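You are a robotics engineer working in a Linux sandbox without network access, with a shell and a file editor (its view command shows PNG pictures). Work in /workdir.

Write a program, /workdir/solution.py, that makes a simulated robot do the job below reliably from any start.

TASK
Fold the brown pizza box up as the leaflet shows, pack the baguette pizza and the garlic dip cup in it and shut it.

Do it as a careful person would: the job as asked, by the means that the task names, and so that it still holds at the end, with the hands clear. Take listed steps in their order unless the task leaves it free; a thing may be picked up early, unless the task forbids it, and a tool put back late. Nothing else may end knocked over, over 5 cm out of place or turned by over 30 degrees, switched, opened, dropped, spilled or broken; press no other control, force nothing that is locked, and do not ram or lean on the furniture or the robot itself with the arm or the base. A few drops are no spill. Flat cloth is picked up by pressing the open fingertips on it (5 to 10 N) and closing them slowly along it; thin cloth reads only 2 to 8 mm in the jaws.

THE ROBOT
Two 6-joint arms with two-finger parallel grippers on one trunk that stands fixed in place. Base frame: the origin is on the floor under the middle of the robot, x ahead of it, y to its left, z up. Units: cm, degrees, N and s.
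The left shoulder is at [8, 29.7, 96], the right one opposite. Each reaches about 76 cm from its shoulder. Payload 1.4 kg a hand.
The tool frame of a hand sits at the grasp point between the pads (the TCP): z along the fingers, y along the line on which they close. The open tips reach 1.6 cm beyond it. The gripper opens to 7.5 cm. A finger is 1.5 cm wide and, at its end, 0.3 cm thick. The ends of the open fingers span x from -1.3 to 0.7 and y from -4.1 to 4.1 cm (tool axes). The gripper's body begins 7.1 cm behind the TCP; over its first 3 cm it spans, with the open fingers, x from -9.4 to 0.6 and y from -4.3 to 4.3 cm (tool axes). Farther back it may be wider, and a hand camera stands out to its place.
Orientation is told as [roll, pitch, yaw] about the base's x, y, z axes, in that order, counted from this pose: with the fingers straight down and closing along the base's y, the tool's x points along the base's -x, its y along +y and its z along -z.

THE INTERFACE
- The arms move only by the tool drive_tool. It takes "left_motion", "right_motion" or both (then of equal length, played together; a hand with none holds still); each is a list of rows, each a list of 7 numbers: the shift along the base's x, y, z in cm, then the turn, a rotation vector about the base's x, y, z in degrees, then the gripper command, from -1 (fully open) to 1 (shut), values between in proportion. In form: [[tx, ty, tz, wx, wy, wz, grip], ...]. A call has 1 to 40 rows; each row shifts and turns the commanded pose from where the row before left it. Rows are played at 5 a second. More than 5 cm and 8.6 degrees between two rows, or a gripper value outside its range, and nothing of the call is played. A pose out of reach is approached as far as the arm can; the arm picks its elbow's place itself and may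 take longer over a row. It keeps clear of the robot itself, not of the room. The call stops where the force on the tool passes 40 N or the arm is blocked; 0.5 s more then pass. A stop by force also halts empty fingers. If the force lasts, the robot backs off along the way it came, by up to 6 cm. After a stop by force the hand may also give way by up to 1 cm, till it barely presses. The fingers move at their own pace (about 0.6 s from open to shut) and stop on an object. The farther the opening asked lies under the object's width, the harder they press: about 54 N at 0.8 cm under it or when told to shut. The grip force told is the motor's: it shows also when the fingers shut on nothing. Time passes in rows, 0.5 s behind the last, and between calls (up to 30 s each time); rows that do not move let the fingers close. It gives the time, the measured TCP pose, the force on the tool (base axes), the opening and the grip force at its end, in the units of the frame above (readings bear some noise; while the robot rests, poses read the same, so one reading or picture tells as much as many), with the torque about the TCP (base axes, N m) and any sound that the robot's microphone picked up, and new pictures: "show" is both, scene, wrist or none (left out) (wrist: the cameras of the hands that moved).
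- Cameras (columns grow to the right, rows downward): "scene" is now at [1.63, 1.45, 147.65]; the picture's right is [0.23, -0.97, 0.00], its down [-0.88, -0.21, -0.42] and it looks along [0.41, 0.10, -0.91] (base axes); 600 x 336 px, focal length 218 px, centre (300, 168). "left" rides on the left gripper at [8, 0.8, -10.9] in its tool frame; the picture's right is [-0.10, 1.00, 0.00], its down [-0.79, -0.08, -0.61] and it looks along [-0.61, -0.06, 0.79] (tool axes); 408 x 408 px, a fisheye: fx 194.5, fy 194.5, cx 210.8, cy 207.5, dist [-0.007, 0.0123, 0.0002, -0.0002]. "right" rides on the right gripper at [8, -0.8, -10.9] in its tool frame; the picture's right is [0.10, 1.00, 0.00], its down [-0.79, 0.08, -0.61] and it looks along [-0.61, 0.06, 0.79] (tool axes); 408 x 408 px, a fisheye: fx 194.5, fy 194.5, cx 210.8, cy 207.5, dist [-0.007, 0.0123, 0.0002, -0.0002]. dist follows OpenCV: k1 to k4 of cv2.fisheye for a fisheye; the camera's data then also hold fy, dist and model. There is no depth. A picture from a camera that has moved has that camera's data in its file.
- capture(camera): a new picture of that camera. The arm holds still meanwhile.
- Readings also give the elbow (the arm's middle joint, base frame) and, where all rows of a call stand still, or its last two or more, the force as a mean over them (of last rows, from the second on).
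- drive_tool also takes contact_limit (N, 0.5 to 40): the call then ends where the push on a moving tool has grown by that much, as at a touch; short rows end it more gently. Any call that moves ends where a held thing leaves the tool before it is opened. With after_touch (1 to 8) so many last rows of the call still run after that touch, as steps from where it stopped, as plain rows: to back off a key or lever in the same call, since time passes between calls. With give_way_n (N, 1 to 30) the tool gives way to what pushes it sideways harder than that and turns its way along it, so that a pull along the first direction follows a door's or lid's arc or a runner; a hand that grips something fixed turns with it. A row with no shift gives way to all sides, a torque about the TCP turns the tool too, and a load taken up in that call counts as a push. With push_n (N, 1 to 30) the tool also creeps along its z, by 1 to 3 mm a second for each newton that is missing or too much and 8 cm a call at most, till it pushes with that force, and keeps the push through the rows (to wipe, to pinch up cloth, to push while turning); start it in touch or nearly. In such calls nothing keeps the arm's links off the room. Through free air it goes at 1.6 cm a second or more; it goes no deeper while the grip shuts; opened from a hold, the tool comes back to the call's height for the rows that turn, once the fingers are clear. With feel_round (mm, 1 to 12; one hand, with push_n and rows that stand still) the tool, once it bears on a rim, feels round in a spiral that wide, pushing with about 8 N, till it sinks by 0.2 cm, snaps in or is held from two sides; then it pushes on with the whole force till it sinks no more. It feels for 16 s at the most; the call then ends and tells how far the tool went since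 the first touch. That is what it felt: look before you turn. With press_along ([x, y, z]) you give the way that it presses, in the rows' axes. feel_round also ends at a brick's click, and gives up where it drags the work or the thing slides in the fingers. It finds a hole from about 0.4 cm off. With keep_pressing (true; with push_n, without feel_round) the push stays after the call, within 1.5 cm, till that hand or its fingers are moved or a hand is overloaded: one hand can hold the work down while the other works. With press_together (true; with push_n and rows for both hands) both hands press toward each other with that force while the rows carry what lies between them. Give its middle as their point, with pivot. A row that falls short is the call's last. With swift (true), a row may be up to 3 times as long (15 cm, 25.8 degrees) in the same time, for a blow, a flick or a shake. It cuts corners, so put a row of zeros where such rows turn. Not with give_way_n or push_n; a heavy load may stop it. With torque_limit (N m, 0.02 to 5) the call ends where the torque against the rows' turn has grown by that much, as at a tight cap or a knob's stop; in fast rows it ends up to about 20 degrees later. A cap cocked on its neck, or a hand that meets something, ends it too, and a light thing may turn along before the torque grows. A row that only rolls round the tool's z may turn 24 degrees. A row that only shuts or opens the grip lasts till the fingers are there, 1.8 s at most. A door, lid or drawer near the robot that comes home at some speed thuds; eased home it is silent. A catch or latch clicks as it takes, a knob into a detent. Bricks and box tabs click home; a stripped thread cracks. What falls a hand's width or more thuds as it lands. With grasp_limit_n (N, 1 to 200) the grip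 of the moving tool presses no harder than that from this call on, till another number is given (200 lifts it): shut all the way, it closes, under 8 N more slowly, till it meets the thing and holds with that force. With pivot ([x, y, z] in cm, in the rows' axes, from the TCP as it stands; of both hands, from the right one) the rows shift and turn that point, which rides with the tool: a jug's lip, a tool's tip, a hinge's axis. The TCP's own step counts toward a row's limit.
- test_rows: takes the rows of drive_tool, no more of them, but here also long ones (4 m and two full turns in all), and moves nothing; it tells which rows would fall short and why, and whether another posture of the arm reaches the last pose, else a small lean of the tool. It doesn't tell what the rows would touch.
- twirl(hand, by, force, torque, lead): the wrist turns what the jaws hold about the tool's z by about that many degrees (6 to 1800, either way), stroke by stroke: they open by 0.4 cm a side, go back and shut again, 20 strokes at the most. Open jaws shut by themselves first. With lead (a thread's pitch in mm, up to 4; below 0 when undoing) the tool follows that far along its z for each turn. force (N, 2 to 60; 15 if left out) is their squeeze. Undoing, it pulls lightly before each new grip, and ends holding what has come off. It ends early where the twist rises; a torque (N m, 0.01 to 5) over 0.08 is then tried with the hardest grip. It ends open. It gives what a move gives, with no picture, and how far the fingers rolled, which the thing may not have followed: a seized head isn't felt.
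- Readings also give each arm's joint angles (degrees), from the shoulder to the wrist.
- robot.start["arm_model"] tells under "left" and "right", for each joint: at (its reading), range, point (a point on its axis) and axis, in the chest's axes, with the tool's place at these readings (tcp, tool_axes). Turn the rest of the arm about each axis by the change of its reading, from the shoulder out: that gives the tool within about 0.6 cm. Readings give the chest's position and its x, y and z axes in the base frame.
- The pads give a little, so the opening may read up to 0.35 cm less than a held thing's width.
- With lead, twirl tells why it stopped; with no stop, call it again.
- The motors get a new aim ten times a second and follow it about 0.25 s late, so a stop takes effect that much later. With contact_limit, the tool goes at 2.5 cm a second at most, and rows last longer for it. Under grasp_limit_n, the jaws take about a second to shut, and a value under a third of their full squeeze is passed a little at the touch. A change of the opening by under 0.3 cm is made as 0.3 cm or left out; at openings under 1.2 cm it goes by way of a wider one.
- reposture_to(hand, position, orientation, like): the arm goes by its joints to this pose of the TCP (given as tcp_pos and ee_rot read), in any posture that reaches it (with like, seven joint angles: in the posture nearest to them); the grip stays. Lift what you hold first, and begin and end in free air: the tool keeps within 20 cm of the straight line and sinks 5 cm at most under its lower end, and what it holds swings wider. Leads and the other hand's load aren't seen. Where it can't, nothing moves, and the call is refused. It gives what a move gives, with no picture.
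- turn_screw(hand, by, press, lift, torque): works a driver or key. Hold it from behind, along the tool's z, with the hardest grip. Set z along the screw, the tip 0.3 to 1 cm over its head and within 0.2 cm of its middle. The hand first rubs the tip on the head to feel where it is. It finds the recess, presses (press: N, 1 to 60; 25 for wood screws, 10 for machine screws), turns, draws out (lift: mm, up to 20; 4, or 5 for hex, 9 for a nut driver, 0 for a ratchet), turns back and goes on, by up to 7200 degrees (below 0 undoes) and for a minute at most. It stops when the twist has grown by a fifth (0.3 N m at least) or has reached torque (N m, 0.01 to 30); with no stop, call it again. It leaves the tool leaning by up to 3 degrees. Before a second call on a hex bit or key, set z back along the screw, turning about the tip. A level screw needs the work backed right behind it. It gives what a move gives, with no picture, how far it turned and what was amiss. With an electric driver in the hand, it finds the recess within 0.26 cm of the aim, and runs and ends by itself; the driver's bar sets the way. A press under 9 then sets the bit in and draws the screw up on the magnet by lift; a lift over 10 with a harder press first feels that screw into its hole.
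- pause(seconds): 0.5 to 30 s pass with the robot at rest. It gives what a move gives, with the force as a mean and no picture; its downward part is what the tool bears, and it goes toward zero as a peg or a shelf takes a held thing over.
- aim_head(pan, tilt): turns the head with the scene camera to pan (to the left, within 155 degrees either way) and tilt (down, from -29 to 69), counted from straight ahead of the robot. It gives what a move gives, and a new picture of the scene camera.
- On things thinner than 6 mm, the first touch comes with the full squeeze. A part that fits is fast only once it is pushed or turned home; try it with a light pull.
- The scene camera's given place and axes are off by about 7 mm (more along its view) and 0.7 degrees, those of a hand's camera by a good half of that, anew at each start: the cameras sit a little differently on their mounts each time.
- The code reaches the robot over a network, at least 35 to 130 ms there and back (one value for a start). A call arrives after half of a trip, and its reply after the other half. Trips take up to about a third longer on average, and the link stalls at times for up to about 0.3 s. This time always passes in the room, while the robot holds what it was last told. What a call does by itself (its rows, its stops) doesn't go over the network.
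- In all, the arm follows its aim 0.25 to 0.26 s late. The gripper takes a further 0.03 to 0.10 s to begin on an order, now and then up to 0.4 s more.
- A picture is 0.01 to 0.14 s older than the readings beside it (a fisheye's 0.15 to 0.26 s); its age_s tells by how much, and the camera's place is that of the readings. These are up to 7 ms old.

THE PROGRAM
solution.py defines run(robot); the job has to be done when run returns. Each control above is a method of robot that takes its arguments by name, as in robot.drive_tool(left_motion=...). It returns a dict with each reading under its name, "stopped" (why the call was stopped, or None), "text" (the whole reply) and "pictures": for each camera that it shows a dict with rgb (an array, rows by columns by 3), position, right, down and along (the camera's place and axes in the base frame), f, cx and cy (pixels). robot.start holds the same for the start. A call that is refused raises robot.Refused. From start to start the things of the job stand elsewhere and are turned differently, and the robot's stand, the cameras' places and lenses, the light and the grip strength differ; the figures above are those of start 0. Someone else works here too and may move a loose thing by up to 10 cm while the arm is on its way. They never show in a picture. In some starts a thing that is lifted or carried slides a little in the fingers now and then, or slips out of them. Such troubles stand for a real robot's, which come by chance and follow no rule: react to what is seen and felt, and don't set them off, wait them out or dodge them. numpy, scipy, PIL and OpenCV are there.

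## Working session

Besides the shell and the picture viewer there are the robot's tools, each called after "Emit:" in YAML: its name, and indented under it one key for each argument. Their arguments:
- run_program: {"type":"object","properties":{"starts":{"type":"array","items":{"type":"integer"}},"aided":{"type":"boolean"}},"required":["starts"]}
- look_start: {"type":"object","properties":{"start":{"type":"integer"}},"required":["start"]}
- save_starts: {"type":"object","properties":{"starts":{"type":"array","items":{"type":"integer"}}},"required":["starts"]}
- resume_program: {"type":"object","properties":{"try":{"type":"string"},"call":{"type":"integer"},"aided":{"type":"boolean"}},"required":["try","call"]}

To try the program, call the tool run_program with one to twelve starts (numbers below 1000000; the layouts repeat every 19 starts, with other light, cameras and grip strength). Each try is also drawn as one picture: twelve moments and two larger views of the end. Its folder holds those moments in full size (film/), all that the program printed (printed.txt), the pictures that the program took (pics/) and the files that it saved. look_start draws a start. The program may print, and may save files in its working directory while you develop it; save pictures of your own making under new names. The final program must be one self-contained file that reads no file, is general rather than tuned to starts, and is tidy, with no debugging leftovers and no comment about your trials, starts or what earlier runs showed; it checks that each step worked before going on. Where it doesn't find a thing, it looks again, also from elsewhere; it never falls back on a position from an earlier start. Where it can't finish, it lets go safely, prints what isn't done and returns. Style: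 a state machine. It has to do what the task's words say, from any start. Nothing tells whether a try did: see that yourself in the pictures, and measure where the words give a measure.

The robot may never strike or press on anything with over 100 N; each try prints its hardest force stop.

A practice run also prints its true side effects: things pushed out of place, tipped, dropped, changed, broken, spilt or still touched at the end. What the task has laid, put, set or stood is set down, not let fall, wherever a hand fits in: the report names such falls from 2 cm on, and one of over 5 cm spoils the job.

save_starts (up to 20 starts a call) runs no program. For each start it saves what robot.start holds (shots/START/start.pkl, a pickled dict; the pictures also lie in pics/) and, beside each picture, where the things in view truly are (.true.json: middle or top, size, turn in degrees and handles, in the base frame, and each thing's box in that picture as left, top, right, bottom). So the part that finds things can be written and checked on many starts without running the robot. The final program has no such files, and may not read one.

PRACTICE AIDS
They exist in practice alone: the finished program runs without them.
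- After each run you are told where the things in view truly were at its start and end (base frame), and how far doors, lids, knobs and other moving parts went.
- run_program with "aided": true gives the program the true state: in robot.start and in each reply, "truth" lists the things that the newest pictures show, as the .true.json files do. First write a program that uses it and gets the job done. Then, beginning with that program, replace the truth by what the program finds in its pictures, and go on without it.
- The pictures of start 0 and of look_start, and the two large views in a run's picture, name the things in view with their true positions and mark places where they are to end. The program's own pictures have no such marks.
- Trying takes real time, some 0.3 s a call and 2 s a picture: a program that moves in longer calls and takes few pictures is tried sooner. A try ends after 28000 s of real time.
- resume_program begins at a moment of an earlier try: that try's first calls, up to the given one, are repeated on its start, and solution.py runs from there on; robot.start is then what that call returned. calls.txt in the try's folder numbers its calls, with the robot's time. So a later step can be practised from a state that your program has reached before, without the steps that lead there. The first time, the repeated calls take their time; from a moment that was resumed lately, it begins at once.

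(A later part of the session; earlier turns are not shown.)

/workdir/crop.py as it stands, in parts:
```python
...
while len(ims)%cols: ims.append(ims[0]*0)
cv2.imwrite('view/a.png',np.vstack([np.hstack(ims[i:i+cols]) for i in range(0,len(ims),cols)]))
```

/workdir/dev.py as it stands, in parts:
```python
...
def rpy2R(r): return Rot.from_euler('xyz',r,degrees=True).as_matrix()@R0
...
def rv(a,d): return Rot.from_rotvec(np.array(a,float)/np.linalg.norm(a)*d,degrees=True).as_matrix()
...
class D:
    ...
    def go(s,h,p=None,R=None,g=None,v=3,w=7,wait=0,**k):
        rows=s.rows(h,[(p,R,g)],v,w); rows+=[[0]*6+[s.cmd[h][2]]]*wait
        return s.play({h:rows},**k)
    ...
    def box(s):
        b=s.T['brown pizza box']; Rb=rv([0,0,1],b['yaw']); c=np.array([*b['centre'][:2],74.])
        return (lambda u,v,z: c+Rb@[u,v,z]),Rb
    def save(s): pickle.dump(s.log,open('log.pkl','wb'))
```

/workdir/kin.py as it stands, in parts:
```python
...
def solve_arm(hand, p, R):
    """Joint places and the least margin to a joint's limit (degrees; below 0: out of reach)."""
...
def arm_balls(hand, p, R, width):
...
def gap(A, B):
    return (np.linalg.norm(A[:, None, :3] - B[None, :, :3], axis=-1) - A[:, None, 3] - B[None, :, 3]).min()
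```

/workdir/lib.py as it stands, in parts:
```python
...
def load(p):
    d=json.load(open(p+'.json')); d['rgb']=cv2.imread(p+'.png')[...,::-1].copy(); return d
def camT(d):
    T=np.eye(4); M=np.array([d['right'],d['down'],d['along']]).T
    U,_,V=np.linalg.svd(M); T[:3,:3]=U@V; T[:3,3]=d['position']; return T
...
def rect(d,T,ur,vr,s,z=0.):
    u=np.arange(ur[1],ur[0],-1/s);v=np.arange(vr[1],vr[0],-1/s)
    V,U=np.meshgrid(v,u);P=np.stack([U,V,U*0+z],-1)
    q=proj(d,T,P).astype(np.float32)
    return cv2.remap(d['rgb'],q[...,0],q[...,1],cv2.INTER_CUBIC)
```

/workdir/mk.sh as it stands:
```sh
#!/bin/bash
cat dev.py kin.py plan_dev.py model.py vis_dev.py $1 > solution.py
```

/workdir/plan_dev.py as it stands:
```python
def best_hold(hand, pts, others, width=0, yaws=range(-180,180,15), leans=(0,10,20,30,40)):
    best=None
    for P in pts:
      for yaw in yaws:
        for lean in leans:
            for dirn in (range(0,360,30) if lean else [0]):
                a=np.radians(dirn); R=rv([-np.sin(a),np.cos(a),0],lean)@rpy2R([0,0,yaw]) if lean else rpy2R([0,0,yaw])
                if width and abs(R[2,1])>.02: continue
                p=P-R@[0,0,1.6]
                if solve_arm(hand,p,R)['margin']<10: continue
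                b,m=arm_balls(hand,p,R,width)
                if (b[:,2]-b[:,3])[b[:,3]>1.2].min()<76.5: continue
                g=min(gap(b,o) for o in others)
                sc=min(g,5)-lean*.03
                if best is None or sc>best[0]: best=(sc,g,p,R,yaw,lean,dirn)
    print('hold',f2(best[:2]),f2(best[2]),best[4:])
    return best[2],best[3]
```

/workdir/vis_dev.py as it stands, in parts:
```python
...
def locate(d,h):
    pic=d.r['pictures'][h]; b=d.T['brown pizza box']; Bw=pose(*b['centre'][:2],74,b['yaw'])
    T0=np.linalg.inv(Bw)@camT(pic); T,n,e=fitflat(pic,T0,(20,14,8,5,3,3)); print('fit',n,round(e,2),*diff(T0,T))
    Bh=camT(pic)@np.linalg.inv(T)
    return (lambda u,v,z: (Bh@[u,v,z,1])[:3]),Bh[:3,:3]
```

```bash
cd /workdir && python3 -c "import mujoco" 2>&1 | tail -1; cat > e6.py <<'EOF'
def G(w): return float(np.clip(1-2*w/7.5,-1,1))
def run(robot):
    d=D(robot); B,Rb=d.box(); h='left'
    d.go('right',[25,-30,95],rpy2R([0,0,0]),-1)
    def P(u,z,t,w,V=0,s=-1,g=None,roll=0):
        R=Rb@rv([0,1,0],-s*t)@rv([1,0,0],roll)@rpy2R([0,0,-90]); k=np.sign((Rb.T@R)[0,1])
        return B(s*u,V,z)-R@[0,-s*k*w/2,1.6],R,G(w) if g is None else g
    d.go(h,*P(6.5,3,0,7.5),wait=3,show='wrist')
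    for lim,rate,roll in ((10,6,0),(4,3,0),(20,3,0),(8,3,-25),(8,3,25)):
        B,Rb=locate(d,h)
        d.go(h,*P(6.5,2,-2.5,7.5,roll=roll),wait=3,show='wrist')
        B,Rb=locate(d,h)
        d.go(h,*P(6.5,-2.8,-2.5,7.5,roll=roll),v=1)
        d.go(h,*P(6.5,-2.8,-2.5,7.0,g=1,roll=roll),v=.7,wait=4,grasp_limit_n=lim)
        w=d.r['left_gripper_width']
        d.go(h,*P(6.5,-2.8,12,w,g=1,roll=roll),v=2,w=rate,show='wrist',tag=f'TRY {lim} {rate} {roll}')
        if d.r['left_gripper_width']>5:
            d.go(h,*P(6.5,-2.8,25,w,g=1,roll=roll),v=2,w=rate,show='wrist',tag=f'MORE')
        d.go(h,None,g=-1)
        d.go(h,*P(6.5,3,0,7.5),wait=3,show='wrist')
    d.save()
EOF
./mk.sh e6.py
```

```text
(no output)
```

Emit:
run_program:
  starts: [9]
  aided: true

```text
start 9: the program ran to its end; ended at 58 s after 34 calls; force stops 1, the hardest at 43 N; side effects: none; picture: runs/011_start9/film.png
truly, at the start (base frame, cm): brown pizza box middle [43.5, 11.6, 74.1], turned -3.0 degrees; baguette pizza middle [38.4, -13.2, 75.3], turned -17.0 degrees; brown pizza box inside top [43.5, 11.7, 74.3], turned -3.0 degrees; garlic dip cup middle [60.5, -10.7, 75.4], turned 27.0 degrees; brown pizza box left front ear middle [31.8, 0.2, 74.1], turned to -0.0 degrees (shut 90.0, open 0.0); brown pizza box inner wall middle [42.8, -5.1, 74.1], turned to 0.0 degrees (shut 90.0, open 0.0); brown pizza box wall top middle [42.9, -2.6, 74.1], turned to 0.0 degrees (shut 90.0, open 0.0); brown pizza box left side middle [32.3, 12.1, 74.1], turned to 0.0 degrees (shut 90.0, open 0.0); brown pizza box front wall middle [43.0, -0.1, 74.1], turned to -0.0 degrees (shut 90.0, open 0.0); brown pizza box left back ear middle [32.9, 23.7, 74.1], turned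 to 0.0 degrees (shut 90.0, open 0.0); brown pizza box back wall middle [44.1, 23.3, 74.1], turned to -0.0 degrees (shut 90.0, open 0.0); brown pizza box left lid wing middle [34.4, 35.2, 74.1], turned to 0.0 degrees (shut 90.0, open 0.0); brown pizza box right front ear middle [54.2, -0.9, 74.1], turned to -0.0 degrees (shut 90.0, open 0.0); brown pizza box lid middle [44.6, 34.5, 74.1], turned to 0.0 degrees (shut 90.0, open 0.0); brown pizza box right side middle [54.7, 11.0, 74.1], turned to 0.0 degrees (shut 90.0, open 0.0); brown pizza box right back ear middle [55.3, 22.7, 74.1], turned to 0.0 degrees (shut 90.0, open 0.0)
truly, at the end (base frame, cm): brown pizza box middle [45.0, 11.6, 74.2], turned -1.0 degrees; baguette pizza middle [38.4, -13.2, 75.3], turned -17.0 degrees; brown pizza box inside top [45.0, 11.8, 74.3], turned -1.0 degrees; garlic dip cup middle [60.5, -10.7, 75.4], turned 27.0 degrees; brown pizza box left side middle [33.8, 11.8, 74.2], turned to 0.9 degrees (shut 90.0, open 0.0); brown pizza box left back ear middle [34.1, 23.5, 74.2], turned to 0.0 degrees (shut 90.0, open 0.0); brown pizza box left front ear middle [33.6, -0.1, 74.2], turned to -0.0 degrees (shut 90.0, open 0.0); brown pizza box back wall middle [45.3, 23.3, 74.2], turned to -0.0 degrees (shut 90.0, open 0.0); brown pizza box front wall middle [44.8, -0.1, 74.2], turned to 0.0 degrees (shut 90.0, open 0.0); brown pizza box wall top middle [44.8, -2.6, 74.2], turned to 0.0 degrees (shut 90.0, open 0.0); brown pizza box inner wall middle [44.7, -5.1, 74.2], turned to 0.0 degrees (shut 90.0, open 0.0); brown pizza box left lid wing middle [35.2, 35.0, 74.2], turned to 0.0 degrees (shut 90.0, open 0.0); brown pizza box right side middle [56.3, 11.4, 74.2], turned to 0.0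 degrees (shut 90.0, open 0.0); brown pizza box lid middle [45.5, 34.5, 74.1], turned to -0.0 degrees (shut 90.0, open 0.0); brown pizza box right back ear middle [56.4, 23.0, 74.2], turned to 0.0 degrees (shut 90.0, open 0.0); brown pizza box right front ear middle [56.0, -0.5, 74.2], turned to 0.0 degrees (shut 90.0, open 0.0)
truly, parts that move: brown pizza box left front ear turns from 90 (shut) to 0 (open) degrees: -0 at the start, -0 to -0 on the way, -0 at the end; brown pizza box inner wall turns from 90 (shut) to 0 (open) degrees: 0 at the start, 0 to 0 on the way, 0 at the end; brown pizza box wall top turns from 90 (shut) to 0 (open) degrees: 0 at the start, 0 to 0 on the way, 0 at the end; brown pizza box left side turns from 90 (shut) to 0 (open) degrees: 0 at the start, 0 to 0.9 on the way, 0.9 at the end; brown pizza box front wall turns from 90 (shut) to 0 (open) degrees: -0 at the start, -0 to -0 on the way, 0 at the end; brown pizza box left back ear turns from 90 (shut) to 0 (open) degrees: 0 at the start, 0 to 0 on the way, 0 at the end; brown pizza box back wall turns from 90 (shut) to 0 (open) degrees: -0 at the start, -0 to -0 on the way, -0 at the end; brown pizza box left lid wing turns from 90 (shut) to 0 (open) degrees: 0 at the start, 0 to 0 on the way, 0 at the end
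11.4 74.1 -4.0 t0
#20 MORE l p 33.98 10.45 75.89 e 0.57 0.19 1.69 a 0.9 -1.4 -0.2 F 1.4 0.0 5.1 w 2.57 |  box 42.2 11.4 74.1 -4.0 t0
#21  l p 32.14 10.70 76.85 e -1.27 0.44 2.65 a 1.8 2.9 0.5 F 0.3 -1.1 9.3 w 7.46
#22  l p 31.83 10.87 78.53 e 0.03 0.15 -0.13 a 0.1 0.2 -0.2 F 0.7 -0.6 -0.2 w 7.50 |  box 42.2 11.4 74.1 -4.0 t0
fit 101 0.16 [0.74 0.63 0.55] [4.  2.9 2.1]
#23  l p 31.40 11.67 77.17 e -0.05 0.26 -0.06 a 0.4 -0.2 -0.2 F 0.7 -0.8 -0.6 w 7.50 |  box 42.2 11.4 74.1 -4.0 t0
fit 109 0.14 [0.45 1.08 0.26] [3.  4.9 1.7]
#24  l p 31.66 11.39 76.70 e -0.26 0.21 3.85 a -0.6 1.8 -0.4 F 0.2 0.1 1.4 w 7.50 STOP stopped in row 5 (left hand): the force on the tool passed its limit at 43 N (the readings are from after the stop); the commanded pose is now the measured one | stops so far: 1, the hardest at 43 N | stopped in row 5 (left hand): the force on the tool passed its limit at 43 N (the readings are from after the stop); the commanded pose is now the measured one
#25  l p 32.14 11.15 76.70 e -0.02 -0.00 3.82 a -1.2 0.9 -0.4 F -1.4 1.0 4.3 w 4.71 | stops so far: 1, the hardest at 43 N
#26 TRY 8 3 -25 l p 33.52 11.37 77.08 e -0.14 0.33 3.46 a -0.7 0.9 0.0 F -2.2 0.9 1.7 w 2.29 | stops so far: 1, the hardest at 43 N | left side 1 box 43.6 11.3 74.2 -2.0 t0
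#27  l p 33.15 11.37 77.17 e -0.51 0.33 3.55 a -0.9 2.0 0.2 F -0.5 0.1 2.0 w 7.48 | stops so far: 1, the hardest at 43 N
#28  l p 31.29 11.18 82.02 e -0.13 0.32 3.05 a -0.4 1.5 0.1 F -0.2 0.1 -1.0 w 7.50 | stops so far: 1, the hardest at 43 N | left side 1 box 43.7 11.3 74.1 -2.0 t0
fit 129 0.16 [0.69 0.52 0.47] [4.  2.8 2.6]
#29  l p 32.85 9.42 80.84 e -0.07 0.03 3.30 a -1.0 0.8 0.7 F -0.8 0.8 -0.0 w 7.50 | stops so far: 1, the hardest at 43 N | left side 1 box 43.7 11.3 74.1 -2.0 t0
fit 156 0.24 [1.08 0.56 0.47] [3.7 0.8 2.1]
#30  l p 32.34 9.19 75.66 e -0.07 0.12 3.43 a -1.1 0.5 0.5 F -1.3 3.0 1.4 w 7.50 | stops so far: 1, the hardest at 43 N
#31  l p 32.48 9.24 75.69 e -0.18 0.19 3.44 a -0.4 1.0 0.4 F -0.6 0.3 0.8 w 5.13 | stops so far: 1, the hardest at 43 N
#32 TRY 8 3 25 l p 33.98 9.14 76.35 e -0.02 0.14 3.43 a -0.8 0.7 0.7 F -2.5 2.9 1.2 w 2.75 | stops so far: 1, the hardest at 43 N | left side 1 box 44.6 11.4 74.2 -1.0 t0
#33  l p 33.73 9.29 76.48 e -0.27 0.29 3.56 a -0.2 1.2 0.9 F -0.9 0.4 0.7 w 7.50 | stops so far: 1, the hardest at 43 N
#34  l p 32.50 10.42 81.43 e 0.05 0.28 3.14 a -0.1 1.1 0.2 F 0.5 -0.8 0.2 w 7.50 | stops so far: 1, the hardest at 43 N | left side 1 box 45.0 11.6 74.2 -1.0 t0
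```

```bash
cd /workdir && grep -A2 -E "TRY" $(ls -d runs/* | tail -1)/printed.txt | cut -c1-200
```

```text
#6 TRY 10 6 0 l p 34.10 10.71 76.01 e 0.28 0.38 2.38 a 1.8 -1.1 0.3 F -2.1 -0.3 12.8 w 4.40 |  box 43.3 11.5 74.1 -3.0 t0
#7  l p 32.81 10.83 76.39 e -1.01 0.50 2.76 a 2.0 1.9 0.2 F -2.6 -0.7 15.5 w 7.44
#8  l p 32.53 11.04 78.78 e -0.08 0.26 0.04 a 0.3 0.7 -0.1 F 0.9 -0.5 -0.4 w 7.50 |  box 43.3 11.5 74.2 -3.0 t0
--
#12 TRY 4 3 0 l p 33.70 10.57 76.13 e 0.35 0.25 2.58 a 1.7 -1.4 0.3 F -2.3 0.3 15.1 w 5.52 |  box 43.1 11.5 74.1 -3.0 t0
#13 MORE l p 34.59 10.53 75.95 e 0.68 0.22 1.75 a 0.9 -1.6 -0.1 F 0.6 2.3 8.0 w 3.01 |  box 42.7 11.4 74.1 -3.0 t0
#14  l p 33.01 10.69 76.82 e -0.90 0.38 2.62 a 1.4 2.1 0.6 F 0.1 -0.8 9.4 w 7.46
--
#19 TRY 20 3 0 l p 33.03 10.52 76.12 e 0.17 0.25 2.54 a 1.4 -0.8 0.2 F 0.2 0.2 9.8 w 5.24 |  box 42.5 11.4 74.1 -4.0 t0
#20 MORE l p 33.98 10.45 75.89 e 0.57 0.19 1.69 a 0.9 -1.4 -0.2 F 1.4 0.0 5.1 w 2.57 |  box 42.2 11.4 74.1 -4.0 t0
#21  l p 32.14 10.70 76.85 e -1.27 0.44 2.65 a 1.8 2.9 0.5 F 0.3 -1.1 9.3 w 7.46
--
#26 TRY 8 3 -25 l p 33.52 11.37 77.08 e -0.14 0.33 3.46 a -0.7 0.9 0.0 F -2.2 0.9 1.7 w 2.29 | stops so far: 1, the hardest at 43 N | left side 1 box 43.6 11.3 74.2 -2.0 t0
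#27  l p 33.15 11.37 77.17 e -0.51 0.33 3.55 a -0.9 2.0 0.2 F -0.5 0.1 2.0 w 7.48 | stops so far: 1, the hardest at 43 N
#28  l p 31.29 11.18 82.02 e -0.13 0.32 3.05 a -0.4 1.5 0.1 F -0.2 0.1 -1.0 w 7.50 | stops so far: 1, the hardest at 43 N | left side 1 box 43.7 11.3 74.1 -2.0 t0
--
#32 TRY 8 3 25 l p 33.98 9.14 76.35 e -0.02 0.14 3.43 a -0.8 0.7 0.7 F -2.5 2.9 1.2 w 2.75 | stops so far: 1, the hardest at 43 N | left side 1 box 44.6 11.4 74.2 -1.0 t0
#33  l p 33.73 9.29 76.48 e -0.27 0.29 3.56 a -0.2 1.2 0.9 F -0.9 0.4 0.7 w 7.50 | stops so far: 1, the hardest at 43 N
#34  l p 32.50 10.42 81.43 e 0.05 0.28 3.14 a -0.1 1.1 0.2 F 0.5 -0.8 0.2 w 7.50 | stops so far: 1, the hardest at 43 N | left side 1 box 45.0 11.6 74.2 -1.0 t0
```

```bash
cd /workdir
cat > e7.py <<'EOF'
def G(w): return float(np.clip(1-2*w/7.5,-1,1))
def run(robot):
    d=D(robot); B,Rb=d.box(); h='left'
    d.go('right',[25,-30,95],rpy2R([0,0,0]),-1)
    def P(u,z,t,w,V=0,s=-1,g=None,roll=0):
        R=Rb@rv([0,1,0],-s*t)@rv([1,0,0],roll)@rpy2R([0,0,-90]); k=np.sign((Rb.T@R)[0,1])
        return B(s*u,V,z)-R@[0,-s*k*w/2,1.6],R,G(w) if g is None else g
    def Q(t,w):
        th=np.arcsin(((w+.2)*np.sin(np.radians(t))+.25)/4.3)
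        return P(9.05+4.3*np.cos(th)-(w+.2)*np.cos(np.radians(t)),-3.2,t,w)
    d.go(h,*P(6.3,3,0,7.5),wait=3,show='wrist')
    B,Rb=locate(d,h)
    d.go(h,*P(6.3,1.5,-2.5,7.5),wait=3,show='wrist')
    B,Rb=locate(d,h)
    d.go(h,*P(6.3,-3.2,-2.5,7.5),v=.5)
    for t,w in ((-2.5,6.7),(-1,6.35),(4,6.35),(8,6.0),(13,6.0),(17,5.65),(22,5.65),(26,5.3),(31,5.3),(35,4.95)):
        d.go(h,*Q(t,w),v=2,w=2.6,show='wrist',tag=f'T {t} {w}'); print('   grip',d.r['left_grasp_force'],d.r['left_ft_torque'])
    d.go(h,None,g=-1,show='wrist')
    d.go(h,*P(6.5,6,0,7.5),wait=3,show='wrist')
    d.save()
EOF
./mk.sh e7.py
```

```text
(no output)
```

Emit:
run_program:
  starts: [9]
  aided: true

```text
start 9: the program ran to its end; ended at 23 s after 16 calls; force stops 0; side effects: none; picture: runs/012_start9/film.png
truly, at the start (base frame, cm): brown pizza box middle [43.5, 11.6, 74.1], turned -3.0 degrees; baguette pizza middle [38.4, -13.2, 75.3], turned -17.0 degrees; brown pizza box inside top [43.5, 11.7, 74.3], turned -3.0 degrees; garlic dip cup middle [60.5, -10.7, 75.4], turned 27.0 degrees; brown pizza box left front ear middle [31.8, 0.2, 74.1], turned to -0.0 degrees (shut 90.0, open 0.0); brown pizza box inner wall middle [42.8, -5.1, 74.1], turned to 0.0 degrees (shut 90.0, open 0.0); brown pizza box wall top middle [42.9, -2.6, 74.1], turned to 0.0 degrees (shut 90.0, open 0.0); brown pizza box left side middle [32.3, 12.1, 74.1], turned to 0.0 degrees (shut 90.0, open 0.0); brown pizza box front wall middle [43.0, -0.1, 74.1], turned to -0.0 degrees (shut 90.0, open 0.0); brown pizza box left back ear middle [32.9, 23.7, 74.1], turned to 0.0 degrees (shut 90.0, open 0.0); brown pizza box back wall middle [44.1, 23.3, 74.1], turned to -0.0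 degrees (shut 90.0, open 0.0); brown pizza box left lid wing middle [34.4, 35.2, 74.1], turned to 0.0 degrees (shut 90.0, open 0.0); brown pizza box right front ear middle [54.2, -0.9, 74.1], turned to -0.0 degrees (shut 90.0, open 0.0); brown pizza box lid middle [44.6, 34.5, 74.1], turned to 0.0 degrees (shut 90.0, open 0.0); brown pizza box right side middle [54.7, 11.0, 74.1], turned to 0.0 degrees (shut 90.0, open 0.0); brown pizza box right back ear middle [55.3, 22.7, 74.1], turned to 0.0 degrees (shut 90.0, open 0.0)
truly, at the end (base frame, cm): brown pizza box middle [43.5, 11.5, 74.2], turned -3.0 degrees; baguette pizza middle [38.4, -13.2, 75.3], turned -17.0 degrees; brown pizza box inside top [43.5, 11.7, 74.3], turned -3.0 degrees; garlic dip cup middle [60.5, -10.7, 75.4], turned 27.0 degrees; brown pizza box left side middle [32.3, 12.0, 74.2], turned to 0.3 degrees (shut 90.0, open 0.0); brown pizza box left back ear middle [32.9, 23.7, 74.2], turned to 0.0 degrees (shut 90.0, open 0.0); brown pizza box left front ear middle [31.8, 0.1, 74.2], turned to 0.0 degrees (shut 90.0, open 0.0); brown pizza box back wall middle [44.1, 23.2, 74.2], turned to 0.0 degrees (shut 90.0, open 0.0); brown pizza box front wall middle [43.0, -0.2, 74.2], turned to 0.0 degrees (shut 90.0, open 0.0); brown pizza box wall top middle [42.9, -2.7, 74.2], turned to -0.0 degrees (shut 90.0, open 0.0); brown pizza box inner wall middle [42.8, -5.1, 74.2], turned to -0.0 degrees (shut 90.0, open 0.0); brown pizza box right side middle [54.7, 11.0, 74.2], turned to 0.0 degrees (shut 90.0, open 0.0); brown pizza box left lid wing middle [34.4, 35.2, 74.2], turned to 0.0 degrees (shut 90.0, open 0.0); brown pizza box right back ear middle [55.3, 22.6, 74.2], turned to 0.0 degrees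 (shut 90.0, open 0.0); brown pizza box lid middle [44.6, 34.4, 74.2], turned to -0.0 degrees (shut 90.0, open 0.0); brown pizza box right front ear middle [54.2, -0.9, 74.2], turned to 0.0 degrees (shut 90.0, open 0.0)
truly, parts that move: brown pizza box left front ear turns from 90 (shut) to 0 (open) degrees: -0 at the start, -0 to -0 on the way, 0 at the end; brown pizza box inner wall turns from 90 (shut) to 0 (open) degrees: 0 at the start, 0 to 0 on the way, -0 at the end; brown pizza box wall top turns from 90 (shut) to 0 (open) degrees: 0 at the start, 0 to 0 on the way, -0 at the end; brown pizza box left side turns from 90 (shut) to 0 (open) degrees: 0 at the start, 0 to 8.5 on the way, 0.3 at the end; brown pizza box front wall turns from 90 (shut) to 0 (open) degrees: -0 at the start, -0 to -0 on the way, 0 at the end; brown pizza box left back ear turns from 90 (shut) to 0 (open) degrees: 0 at the start, 0 to 0 on the way, 0 at the end; brown pizza box back wall turns from 90 (shut) to 0 (open) degrees: -0 at the start, -0 to -0 on the way, 0 at the end; brown pizza box left lid wing turns from 90 (shut) to 0 (open) degrees: 0 at the start, 0 to 0 on the way, 0 at the end
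#1  r p 24.79 -29.93 94.96 e -0.21 0.07 -0.04 a -0.4 -0.1 0.1 F 0.9 0.0 -0.3 w 7.50
#2  l p 33.63 12.25 78.77 e 0.17 0.12 0.17 a 0.1 -0.0 0.2 F -0.8 0.4 0.5 w 7.50 |  box 43.5 11.6 74.1 -3.0 t0
fit 102 0.15 [0.85 0.47 0.69] [3.9 2.8 1.9]
#3  l p 32.85 11.14 76.74 e 0.04 0.30 -0.05 a 0.5 0.2 0.3 F 0.9 -1.0 -0.8 w 7.50 |  box 43.5 11.6 74.1 -3.0 t0
fit 100 0.2 [0.77 0.74 0.5 ] [4.  2.9 1.8]
#4  l p 33.04 10.81 75.69 e 0.04 0.45 3.34 a 1.6 0.1 0.3 F -3.4 0.8 23.7 w 7.50
#5 T -2.5 6.7 l p 33.14 10.83 75.69 e -0.10 0.48 3.31 a 2.1 0.0 0.4 F -5.3 1.3 23.1 w 6.89 |  box 43.4 11.6 74.1 -3.0 t0
   grip 9.3 [-0.03, 0.05, 0.06]
#6 T -1 6.35 l p 33.02 10.83 75.69 e -0.09 0.47 3.22 a 2.9 -0.7 0.6 F -7.2 -0.3 21.9 w 6.60 | left side 1 box 43.4 11.6 74.1 -3.0 t0
   grip 12.2 [-0.07, -0.55, -0.07]
#7 T 4 6.35 l p 33.23 10.87 75.89 e -0.05 0.50 3.14 a 2.9 -1.1 0.4 F -6.9 -0.2 18.8 w 6.58 | left side 8 box 43.4 11.6 74.1 -3.0 t0
   grip 10.5 [0.0, -0.68, -0.1]
#8 T 8 6.0 l p 33.36 10.85 76.02 e 0.08 0.47 3.09 a 2.3 -0.9 0.4 F -4.5 1.0 17.0 w 5.94 |  box 43.6 11.5 74.1 -3.0 t0
   grip 0.1 [-0.02, -0.4, -0.03]
#9 T 13 6.0 l p 33.57 10.88 76.15 e 0.04 0.51 2.97 a 2.5 -0.7 0.5 F -1.9 0.0 14.6 w 5.94 |  box 43.6 11.5 74.1 -3.0 t0
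   grip 0.1 [-0.02, -0.3, 0.0]
#10 T 17 5.65 l p 33.86 10.89 76.18 e 0.31 0.51 2.88 a 2.1 -0.6 0.5 F -1.7 0.3 12.9 w 5.61 |  box 43.6 11.5 74.1 -3.0 t0
   grip 0.1 [0.0, -0.29, 0.0]
#11 T 22 5.65 l p 34.06 10.93 76.28 e 0.19 0.56 2.78 a 2.1 -0.4 0.5 F -0.2 0.1 11.3 w 5.61 |  box 43.6 11.5 74.1 -3.0 t0
   grip 0.1 [0.05, -0.26, 0.02]
#12 T 26 5.3 l p 34.22 10.90 76.30 e 0.33 0.53 2.74 a 1.8 -0.7 0.2 F 1.0 0.4 10.4 w 5.28 |  box 43.6 11.5 74.1 -3.0 t0
   grip 0.1 [-0.01, -0.21, 0.0]
#13 T 31 5.3 l p 34.37 10.97 76.36 e 0.10 0.62 2.64 a 2.0 -0.1 0.2 F -0.3 1.1 9.1 w 5.26 |  box 43.6 11.5 74.1 -3.0 t0
   grip 0.1 [-0.03, -0.14, -0.02]
#14 T 35 4.95 l p 34.59 10.91 76.30 e 0.35 0.56 2.59 a 2.1 -0.5 0.0 F 4.1 -1.4 8.5 w 4.93 |  box 43.5 11.5 74.1 -3.0 t0
   grip 0.1 [0.02, -0.16, 0.0]
#15  l p 33.76 10.90 76.99 e -0.48 0.55 3.28 a 2.2 2.0 0.6 F 1.5 -0.5 10.7 w 7.44 |  box 43.5 11.5 74.1 -3.0 t0
#16  l p 32.61 11.36 81.61 e 0.17 0.31 -0.07 a 0.2 0.2 -0.1 F 0.9 -0.6 -0.2 w 7.50 |  box 43.5 11.5 74.2 -3.0 t0
```

```bash
cd /workdir
cat > t.py <<'EOF'
from lib import *
ims=[]
for s in (9,4,8,5,6,16):
    d=load(f'shots/{s}/pics/000_scene'); im=rect(d,camT(d),(10,85),(-40,75),4.6,74.)[...,::-1].copy()
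    im=np.clip(im*(225/np.percentile(im,97)),0,255).astype(np.uint8)
    for x in range(20,85,10):
        y=int((85-x)*4.6); cv2.line(im,(0,y),(8,y),(0,0,255)); cv2.putText(im,str(x),(10,y+4),0,.4,(0,0,255))
    for y in range(-30,75,10):
        x=int((75-y)*4.6); cv2.line(im,(x,0),(x,8),(0,0,255)); cv2.putText(im,str(y),(x-8,20),0,.4,(0,0,255))
    cv2.putText(im,f's{s}',(470,330),0,.7,(0,255,255),2); ims.append(im)
cv2.imwrite('view/a.png',np.vstack([np.hstack(ims[:3]),np.hstack(ims[3:])]))
EOF
python3 t.py
```

```text
(no output)
```

View /workdir/view/a.png

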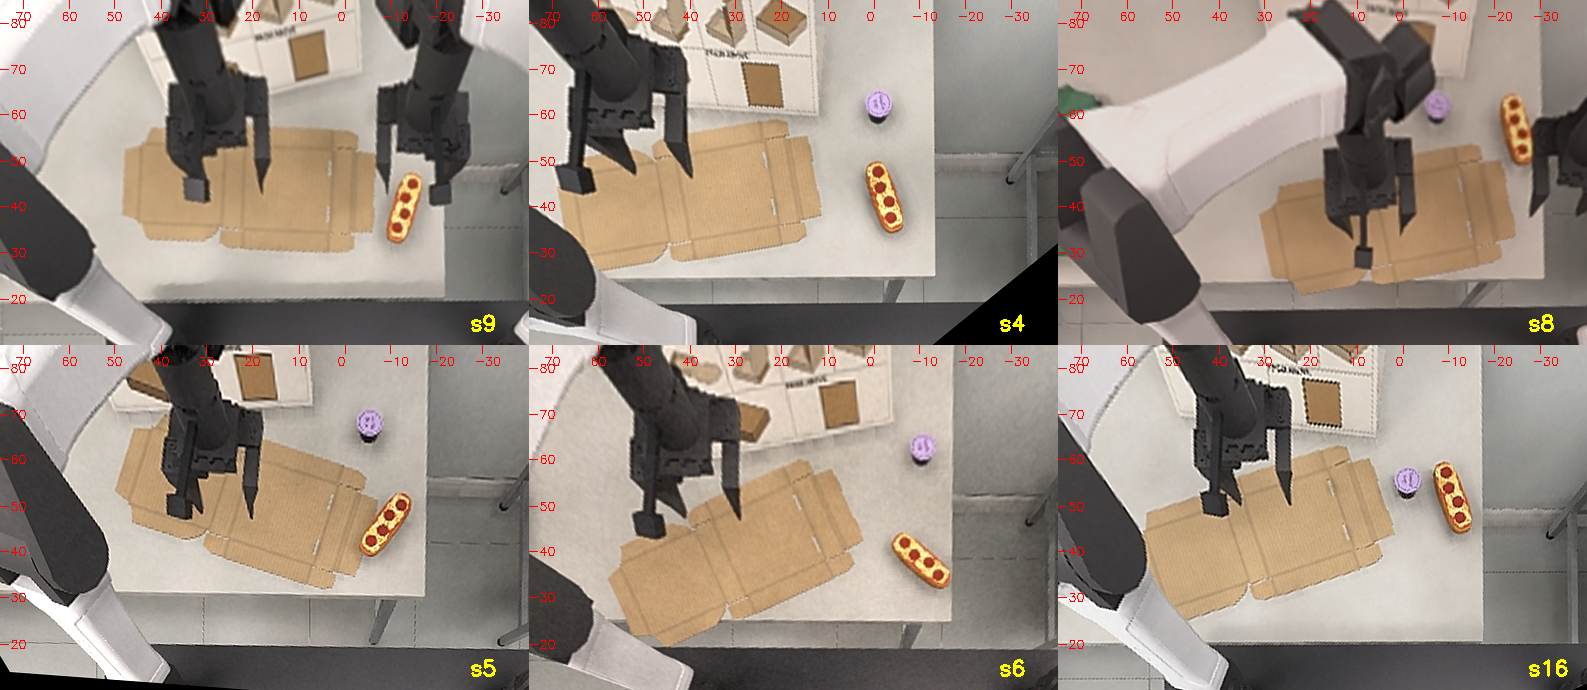

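```bash
cd /workdir && cat > e8.py <<'EOF'
def G(w): return float(np.clip(1-2*w/7.5,-1,1))
def run(robot):
    d=D(robot); B,Rb=d.box(); h='left'
    d.go('right',[25,-30,95],rpy2R([0,0,0]),-1)
    def P(a,z,t,w,U=-10.7):
        # inner tip at v=-a, leaning towards +v by t
        R=Rb@rv([1,0,0],-t)@rpy2R([0,0,0])
        return B(U,-a,z)-R@[0,w/2,1.6],R,G(w)
    def Q(t,w,z=-1.8):
        th=np.arcsin(min(1,((w+.15)*np.sin(np.radians(t))+.25)/5.45))
        return P(9.22+5.45*np.cos(th)-(w+.15)*np.cos(np.radians(t)),z,t,w)
    d.go(h,*P(7.6,3,0,7.5),wait=3,show='wrist')
    B,Rb=locate(d,h)
    d.go(h,*P(7.6,1.5,-2.5,7.5),wait=3,show='wrist')
    B,Rb=locate(d,h)
    d.go(h,*P(7.6,-2.5,-2.5,7.5),v=.5)
    for t,w in ((-2.5,6.8),(-1,6.45),(5,6.45),(12,6.45),(20,6.1),(30,6.1),(40,5.75),(50,5.4)):
        d.go(h,*Q(t,w),v=2,w=4,show='wrist',tag=f'T {t} {w}'); print('   grip',d.r['left_grasp_force'],d.r['left_ft_torque'])
    d.go(h,None,g=-1,show='wrist',tag='FREE')
    d.go(h,*P(7.6,-1,0,7.5),wait=1,show='wrist')
    for t,w in ((0,2.2),(20,2.2),(35,2.2),(50,2.2)):
        d.go(h,*P(7.6,-1,0,w),wait=1)
        d.go(h,*P(7.6,-1,t,w),wait=1,show='wrist',tag=f'FOLD {t}')
        d.go(h,*P(7.6,-1,0,6),wait=1,show='wrist',tag='FREE')
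    robot.pause(seconds=20); d.n+=1
    d.go(h,*P(7.6,8,0,6),wait=3,show='wrist')
    d.save()
EOF
./mk.sh e8.py
```

```text
(no output)
```

Emit:
run_program:
  starts: [9]
  aided: true

```text
start 9: the program ran to its end; ended at 60 s after 28 calls; force stops 0; side effects: none; picture: runs/013_start9/film.png
truly, at the start (base frame, cm): brown pizza box middle [43.5, 11.6, 74.1], turned -3.0 degrees; baguette pizza middle [38.4, -13.2, 75.3], turned -17.0 degrees; brown pizza box inside top [43.5, 11.7, 74.3], turned -3.0 degrees; garlic dip cup middle [60.5, -10.7, 75.4], turned 27.0 degrees; brown pizza box left front ear middle [31.8, 0.2, 74.1], turned to -0.0 degrees (shut 90.0, open 0.0); brown pizza box inner wall middle [42.8, -5.1, 74.1], turned to 0.0 degrees (shut 90.0, open 0.0); brown pizza box wall top middle [42.9, -2.6, 74.1], turned to 0.0 degrees (shut 90.0, open 0.0); brown pizza box left side middle [32.3, 12.1, 74.1], turned to 0.0 degrees (shut 90.0, open 0.0); brown pizza box front wall middle [43.0, -0.1, 74.1], turned to -0.0 degrees (shut 90.0, open 0.0); brown pizza box left back ear middle [32.9, 23.7, 74.1], turned to 0.0 degrees (shut 90.0, open 0.0); brown pizza box back wall middle [44.1, 23.3, 74.1], turned to -0.0 degrees (shut 90.0, open 0.0); brown pizza box left lid wing middle [34.4, 35.2, 74.1], turned to 0.0 degrees (shut 90.0, open 0.0); brown pizza box right front ear middle [54.2, -0.9, 74.1], turned to -0.0 degrees (shut 90.0, open 0.0); brown pizza box lid middle [44.6, 34.5, 74.1], turned to 0.0 degrees (shut 90.0, open 0.0); brown pizza box right side middle [54.7, 11.0, 74.1], turned to 0.0 degrees (shut 90.0, open 0.0); brown pizza box right back ear middle [55.3, 22.7, 74.1], turned to 0.0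 degrees (shut 90.0, open 0.0)
truly, at the end (base frame, cm): brown pizza box middle [43.9, 10.2, 74.2], turned -2.0 degrees; baguette pizza middle [38.4, -13.2, 75.3], turned -17.0 degrees; brown pizza box inside top [43.9, 10.4, 74.3], turned -2.0 degrees; garlic dip cup middle [60.5, -10.7, 75.4], turned 27.0 degrees; brown pizza box left front ear middle [32.4, -1.4, 74.2], turned to 0.5 degrees (shut 90.0, open 0.0); brown pizza box left side middle [32.7, 10.6, 74.2], turned to -0.0 degrees (shut 90.0, open 0.0); brown pizza box front wall middle [43.6, -1.5, 74.2], turned to 0.0 degrees (shut 90.0, open 0.0); brown pizza box wall top middle [43.5, -4.0, 74.2], turned to -0.0 degrees (shut 90.0, open 0.0); brown pizza box inner wall middle [43.4, -6.4, 74.2], turned to -0.0 degrees (shut 90.0, open 0.0); brown pizza box left back ear middle [33.0, 22.2, 74.2], turned to 0.0 degrees (shut 90.0, open 0.0); brown pizza box back wall middle [44.2, 22.0, 74.2], turned to -0.0 degrees (shut 90.0, open 0.0); brown pizza box right side middle [55.1, 9.9, 74.2], turned to -0.0 degrees (shut 90.0, open 0.0); brown pizza box right back ear middle [55.4, 21.6, 74.2], turned to 0.0 degrees (shut 90.0, open 0.0); brown pizza box left lid wing middle [34.3, 33.7, 74.2], turned to 0.0 degrees (shut 90.0, open 0.0); brown pizza box lid middle [44.5, 33.2, 74.1], turned to 0.0 degrees (shut 90.0, open 0.0); brown pizza box right lid wing middle [54.8, 33.2, 74.1], turned to -0.0 degrees (shut 90.0, open 0.0)
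truly, parts that move: brown pizza box left front ear turns from 90 (shut) to 0 (open) degrees: -0 at the start, -0 to 16.2 on the way, 0.5 at the end; brown pizza box inner wall turns from 90 (shut) to 0 (open) degrees: 0 at the start, 0 to 0 on the way, -0 at the end; brown pizza box wall top turns from 90 (shut) to 0 (open) degrees: 0 at the start, 0 to 0 on the way, -0 at the end; brown pizza box left side turns from 90 (shut) to 0 (open) degrees: 0 at the start, 0 to 0 on the way, -0 at the end; brown pizza box front wall turns from 90 (shut) to 0 (open) degrees: -0 at the start, -0 to -0 on the way, 0 at the end; brown pizza box left back ear turns from 90 (shut) to 0 (open) degrees: 0 at the start, 0 to 0 on the way, 0 at the end; brown pizza box back wall turns from 90 (shut) to 0 (open) degrees: -0 at the start, -0 to -0 on the way, -0 at the end; brown pizza box left lid wing turns from 90 (shut) to 0 (open) degrees: 0 at the start, 0 to 0 on the way, 0 at the end
 F 0.4 -1.4 7.7 w 6.53 | left front ear 8 box 43.5 11.4 74.2 -2.0 t0
   grip 4.1 [0.43, 0.03, -0.01]
#8 T 12 6.45 l p 31.38 -0.91 76.96 e -0.10 0.09 2.62 a 0.3 0.5 -0.3 F 0.9 1.0 14.7 w 6.49 | left front ear 16 box 43.5 11.4 74.2 -2.0 t0
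   grip 1.4 [0.61, 0.0, 0.0]
#9 T 20 6.1 l p 31.62 -0.64 77.41 e 0.13 0.11 2.78 a -0.3 1.5 0.8 F 0.3 5.0 13.8 w 6.07 |  box 43.5 11.4 74.2 -3.0 t0
   grip 0.0 [0.54, -0.02, 0.03]
#10 T 30 6.1 l p 31.80 -0.24 77.95 e 0.27 -0.14 3.00 a -2.4 1.7 0.9 F -0.1 6.0 16.4 w 6.05 |  box 43.6 11.0 74.2 -2.0 t0
   grip 0.0 [0.63, 0.0, 0.08]
#11 T 40 5.75 l p 31.97 -0.66 78.23 e 0.42 -0.97 3.14 a -5.2 1.3 -0.7 F -0.6 4.1 12.8 w 5.72 |  box 43.7 9.5 74.2 -1.0 t0
   grip 0.1 [0.36, 0.02, 0.06]
#12 T 50 5.4 l p 31.92 -0.20 78.21 e 0.34 -0.81 3.12 a -6.0 0.6 -1.8 F 0.2 3.1 11.4 w 5.35 |  box 43.7 9.2 74.2 -1.0 t0
   grip 0.1 [0.23, 0.0, 0.03]
#13 FREE l p 31.87 -0.60 79.05 e 0.29 -1.21 3.96 a -7.9 0.9 -2.9 F -0.0 3.0 11.7 w 7.41 |  box 43.8 9.2 74.2 -1.0 t0
#14  l p 31.91 -3.84 76.75 e 0.48 -2.29 2.21 a -5.6 -0.9 -0.2 F -0.2 -1.6 5.3 w 7.48 |  box 43.8 9.8 74.2 -1.0 t0
#15  l p 32.22 -1.03 76.37 e 0.57 -2.12 2.01 a -4.4 -0.8 -0.1 F 0.5 -2.8 6.5 w 2.13
#16 FOLD 0 l p 32.22 -1.03 76.37 e 0.57 -2.12 2.01 a -4.4 -0.8 -0.1 F 0.0 -2.2 7.2 w 2.13 |  box 43.9 9.9 74.2 -1.0 t0
#17 FREE l p 32.11 -2.16 76.51 e 0.62 -1.36 2.02 a -3.8 -0.7 -0.1 F 0.4 -0.1 7.7 w 6.03 |  box 44.0 10.6 74.2 -2.0 t0
#18  l p 32.32 -0.49 76.31 e 0.67 -1.58 1.95 a -3.2 -0.9 -0.1 F 0.4 -1.9 7.8 w 2.20
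#19 FOLD 20 l p 32.43 0.45 76.81 e 0.74 -1.27 2.21 a -3.9 -0.6 0.1 F -1.0 0.5 9.7 w 2.20 |  box 44.0 10.4 74.2 -2.0 t0
#20 FREE l p 32.12 -2.31 76.56 e 0.63 -1.51 2.07 a -4.3 -1.4 0.0 F -0.5 -0.7 6.7 w 5.98 |  box 44.0 10.4 74.2 -2.0 t0
#21  l p 32.24 -0.65 76.36 e 0.59 -1.74 2.00 a -4.0 -1.3 0.2 F 0.0 -2.2 7.0 w 2.16
#22 FOLD 35 l p 32.27 1.09 76.97 e 0.54 -1.13 2.35 a -4.3 -0.3 -0.4 F 0.8 0.9 7.7 w 2.13 |  box 43.9 10.2 74.2 -2.0 t0
#23 FREE l p 32.06 -2.57 76.56 e 0.57 -1.77 2.07 a -4.5 -1.2 -0.1 F -0.3 -2.5 8.5 w 6.03 |  box 43.9 10.2 74.2 -2.0 t0
#24  l p 32.24 -0.70 76.38 e 0.59 -1.79 2.02 a -4.4 -1.0 0.0 F -0.1 -2.5 8.7 w 2.20
#25 FOLD 50 l p 32.14 1.88 76.86 e 0.37 -0.84 2.34 a -4.5 -0.3 -1.5 F 0.1 0.0 6.2 w 2.18 |  box 43.9 10.2 74.2 -1.0 t0
#26 FREE l p 32.06 -2.60 76.58 e 0.57 -1.80 2.09 a -4.6 -1.3 0.0 F -0.4 -1.7 7.3 w 5.94 |  box 43.9 10.2 74.2 -1.0 t0
#28  l p 30.80 0.12 83.38 e -0.33 0.28 -0.08 a -0.2 0.7 -0.0 F 0.2 -0.4 -0.5 w 5.96 |  box 43.9 10.2 74.2 -2.0 t0
```

```bash
cd /workdir
cat > e9.py <<'EOF'
def G(w): return float(np.clip(1-2*w/7.5,-1,1))
def run(robot):
    d=D(robot); B,Rb=d.box()
    d.go('right',[25,-25,95],rpy2R([0,0,0]),1)
    def H(u,v,z,lean=20):
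        R=Rb@rv([1,0,0],-lean)@rpy2R([0,0,-90]); return B(u,v,z)-R@[0,0,1.6],R,-1
    d.go('left',*H(0,7,3),wait=3,show='wrist')
    B,Rb=locate(d,'left')
    d.go('left',*H(0,7,1),wait=2)
    d.go('left',*H(0,7,-2),v=.5,wait=1,show='wrist')
    d.go('left',*H(-7,7,-2),v=1,wait=1,show='wrist',tag='drag')
    d.go('left',*H(-13.5,7,-2),v=1,wait=1,show='wrist',tag='drag')
    d.go('left',*H(-12.3,7,3),v=1,wait=1,show='wrist')
    B,Rb=locate(d,'left')
    d.go('left',*H(1,6,1),wait=2)
    d.go('left',*H(1,6,-3),v=.5,wait=1,show='wrist')
    B,Rb=d.box()
    def F(u,z,lean=45,v=-2):
        R=Rb@rv([0,0,1],25)@rv([0,1,0],-lean)@rpy2R([0,0,90]); print('m',round(solve_arm('right',B(u,v,z),R)['margin']),end=' '); return B(u,v,z)-R@[0,0,1.6],R,1
    d.go('right',*F(-13,6),wait=3,show='wrist')
    B,Rb=locate(d,'right')
    d.go('right',*F(-16,0),wait=1)
    d.go('right',*F(-14.5,-1.5),wait=1)
    d.go('right',*F(-12.3,-1.5),wait=1,show='wrist')
    for u,z in ((-12,0),(-11.6,1),(-11,2),(-10,2.6),(-9,2.8)):
        d.go('right',*F(u,z),v=1,wait=2,show='wrist',tag=f'{u} {z}')
    d.go('right',*F(-13,1),v=1,wait=2,show='wrist',tag='FREE')
    for u in (-8,-6.5,-5):
        d.go('right',*F(-10,2.6),v=1)
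        d.go('right',*F(u,2.6),v=1,wait=2,show='wrist',tag=f'{u}')
        d.go('right',*F(-13,2),v=1,wait=2,show='wrist',tag='FREE')
    robot.pause(seconds=20); d.n+=1
    d.go('right',None,wait=1,show='both')
    d.save()
EOF
./mk.sh e9.py; python3 - <<'EOF'
exec(open('/workdir/dev.py').read()+open('/workdir/kin.py').read())
R=rv([1,0,0],-20)@rpy2R([0,0,-90]); A,m=arm_balls('left',np.array([32,17.5,76]),R,7.5); print(m)
for yaw in (0,90,-90):
  for u in (15,19,24):
    R=rv([0,0,1],25)@rv([0,1,0],-45)@rpy2R([0,0,yaw]); Bq,m=arm_balls('right',np.array([u,9.,76]),R,0); print(yaw,u,round(m),round(gap(A,Bq),1),solve_arm('right',np.array([u,9.,76]),R)['W'].round(1))
EOF
```

```text
40.574135731083544
0 15 49 8.0 [ 7.2  5.4 90.9]
0 19 52 4.8 [11.2  5.4 90.9]
0 24 54 0.5 [16.2  5.4 90.9]
90 15 46 7.3 [ 2.5  8.  87.8]
90 19 48 6.1 [ 6.5  8.  87.8]
90 24 52 4.8 [11.5  8.  87.8]
-90 15 -28 12.7 [ 6.2  0.  87.8]
-90 19 -19 9.3 [10.2  0.  87.8]
-90 24 -10 5.0 [15.2  0.  87.8]
```

```bash
cd /workdir && sed -i 's/lean=45,v=-2/lean=58,v=-3/; s/rv(\[0,0,1\],25)/rv([0,0,1],42)/' e9.py && ./mk.sh e9.py
```

```text
(no output)
```

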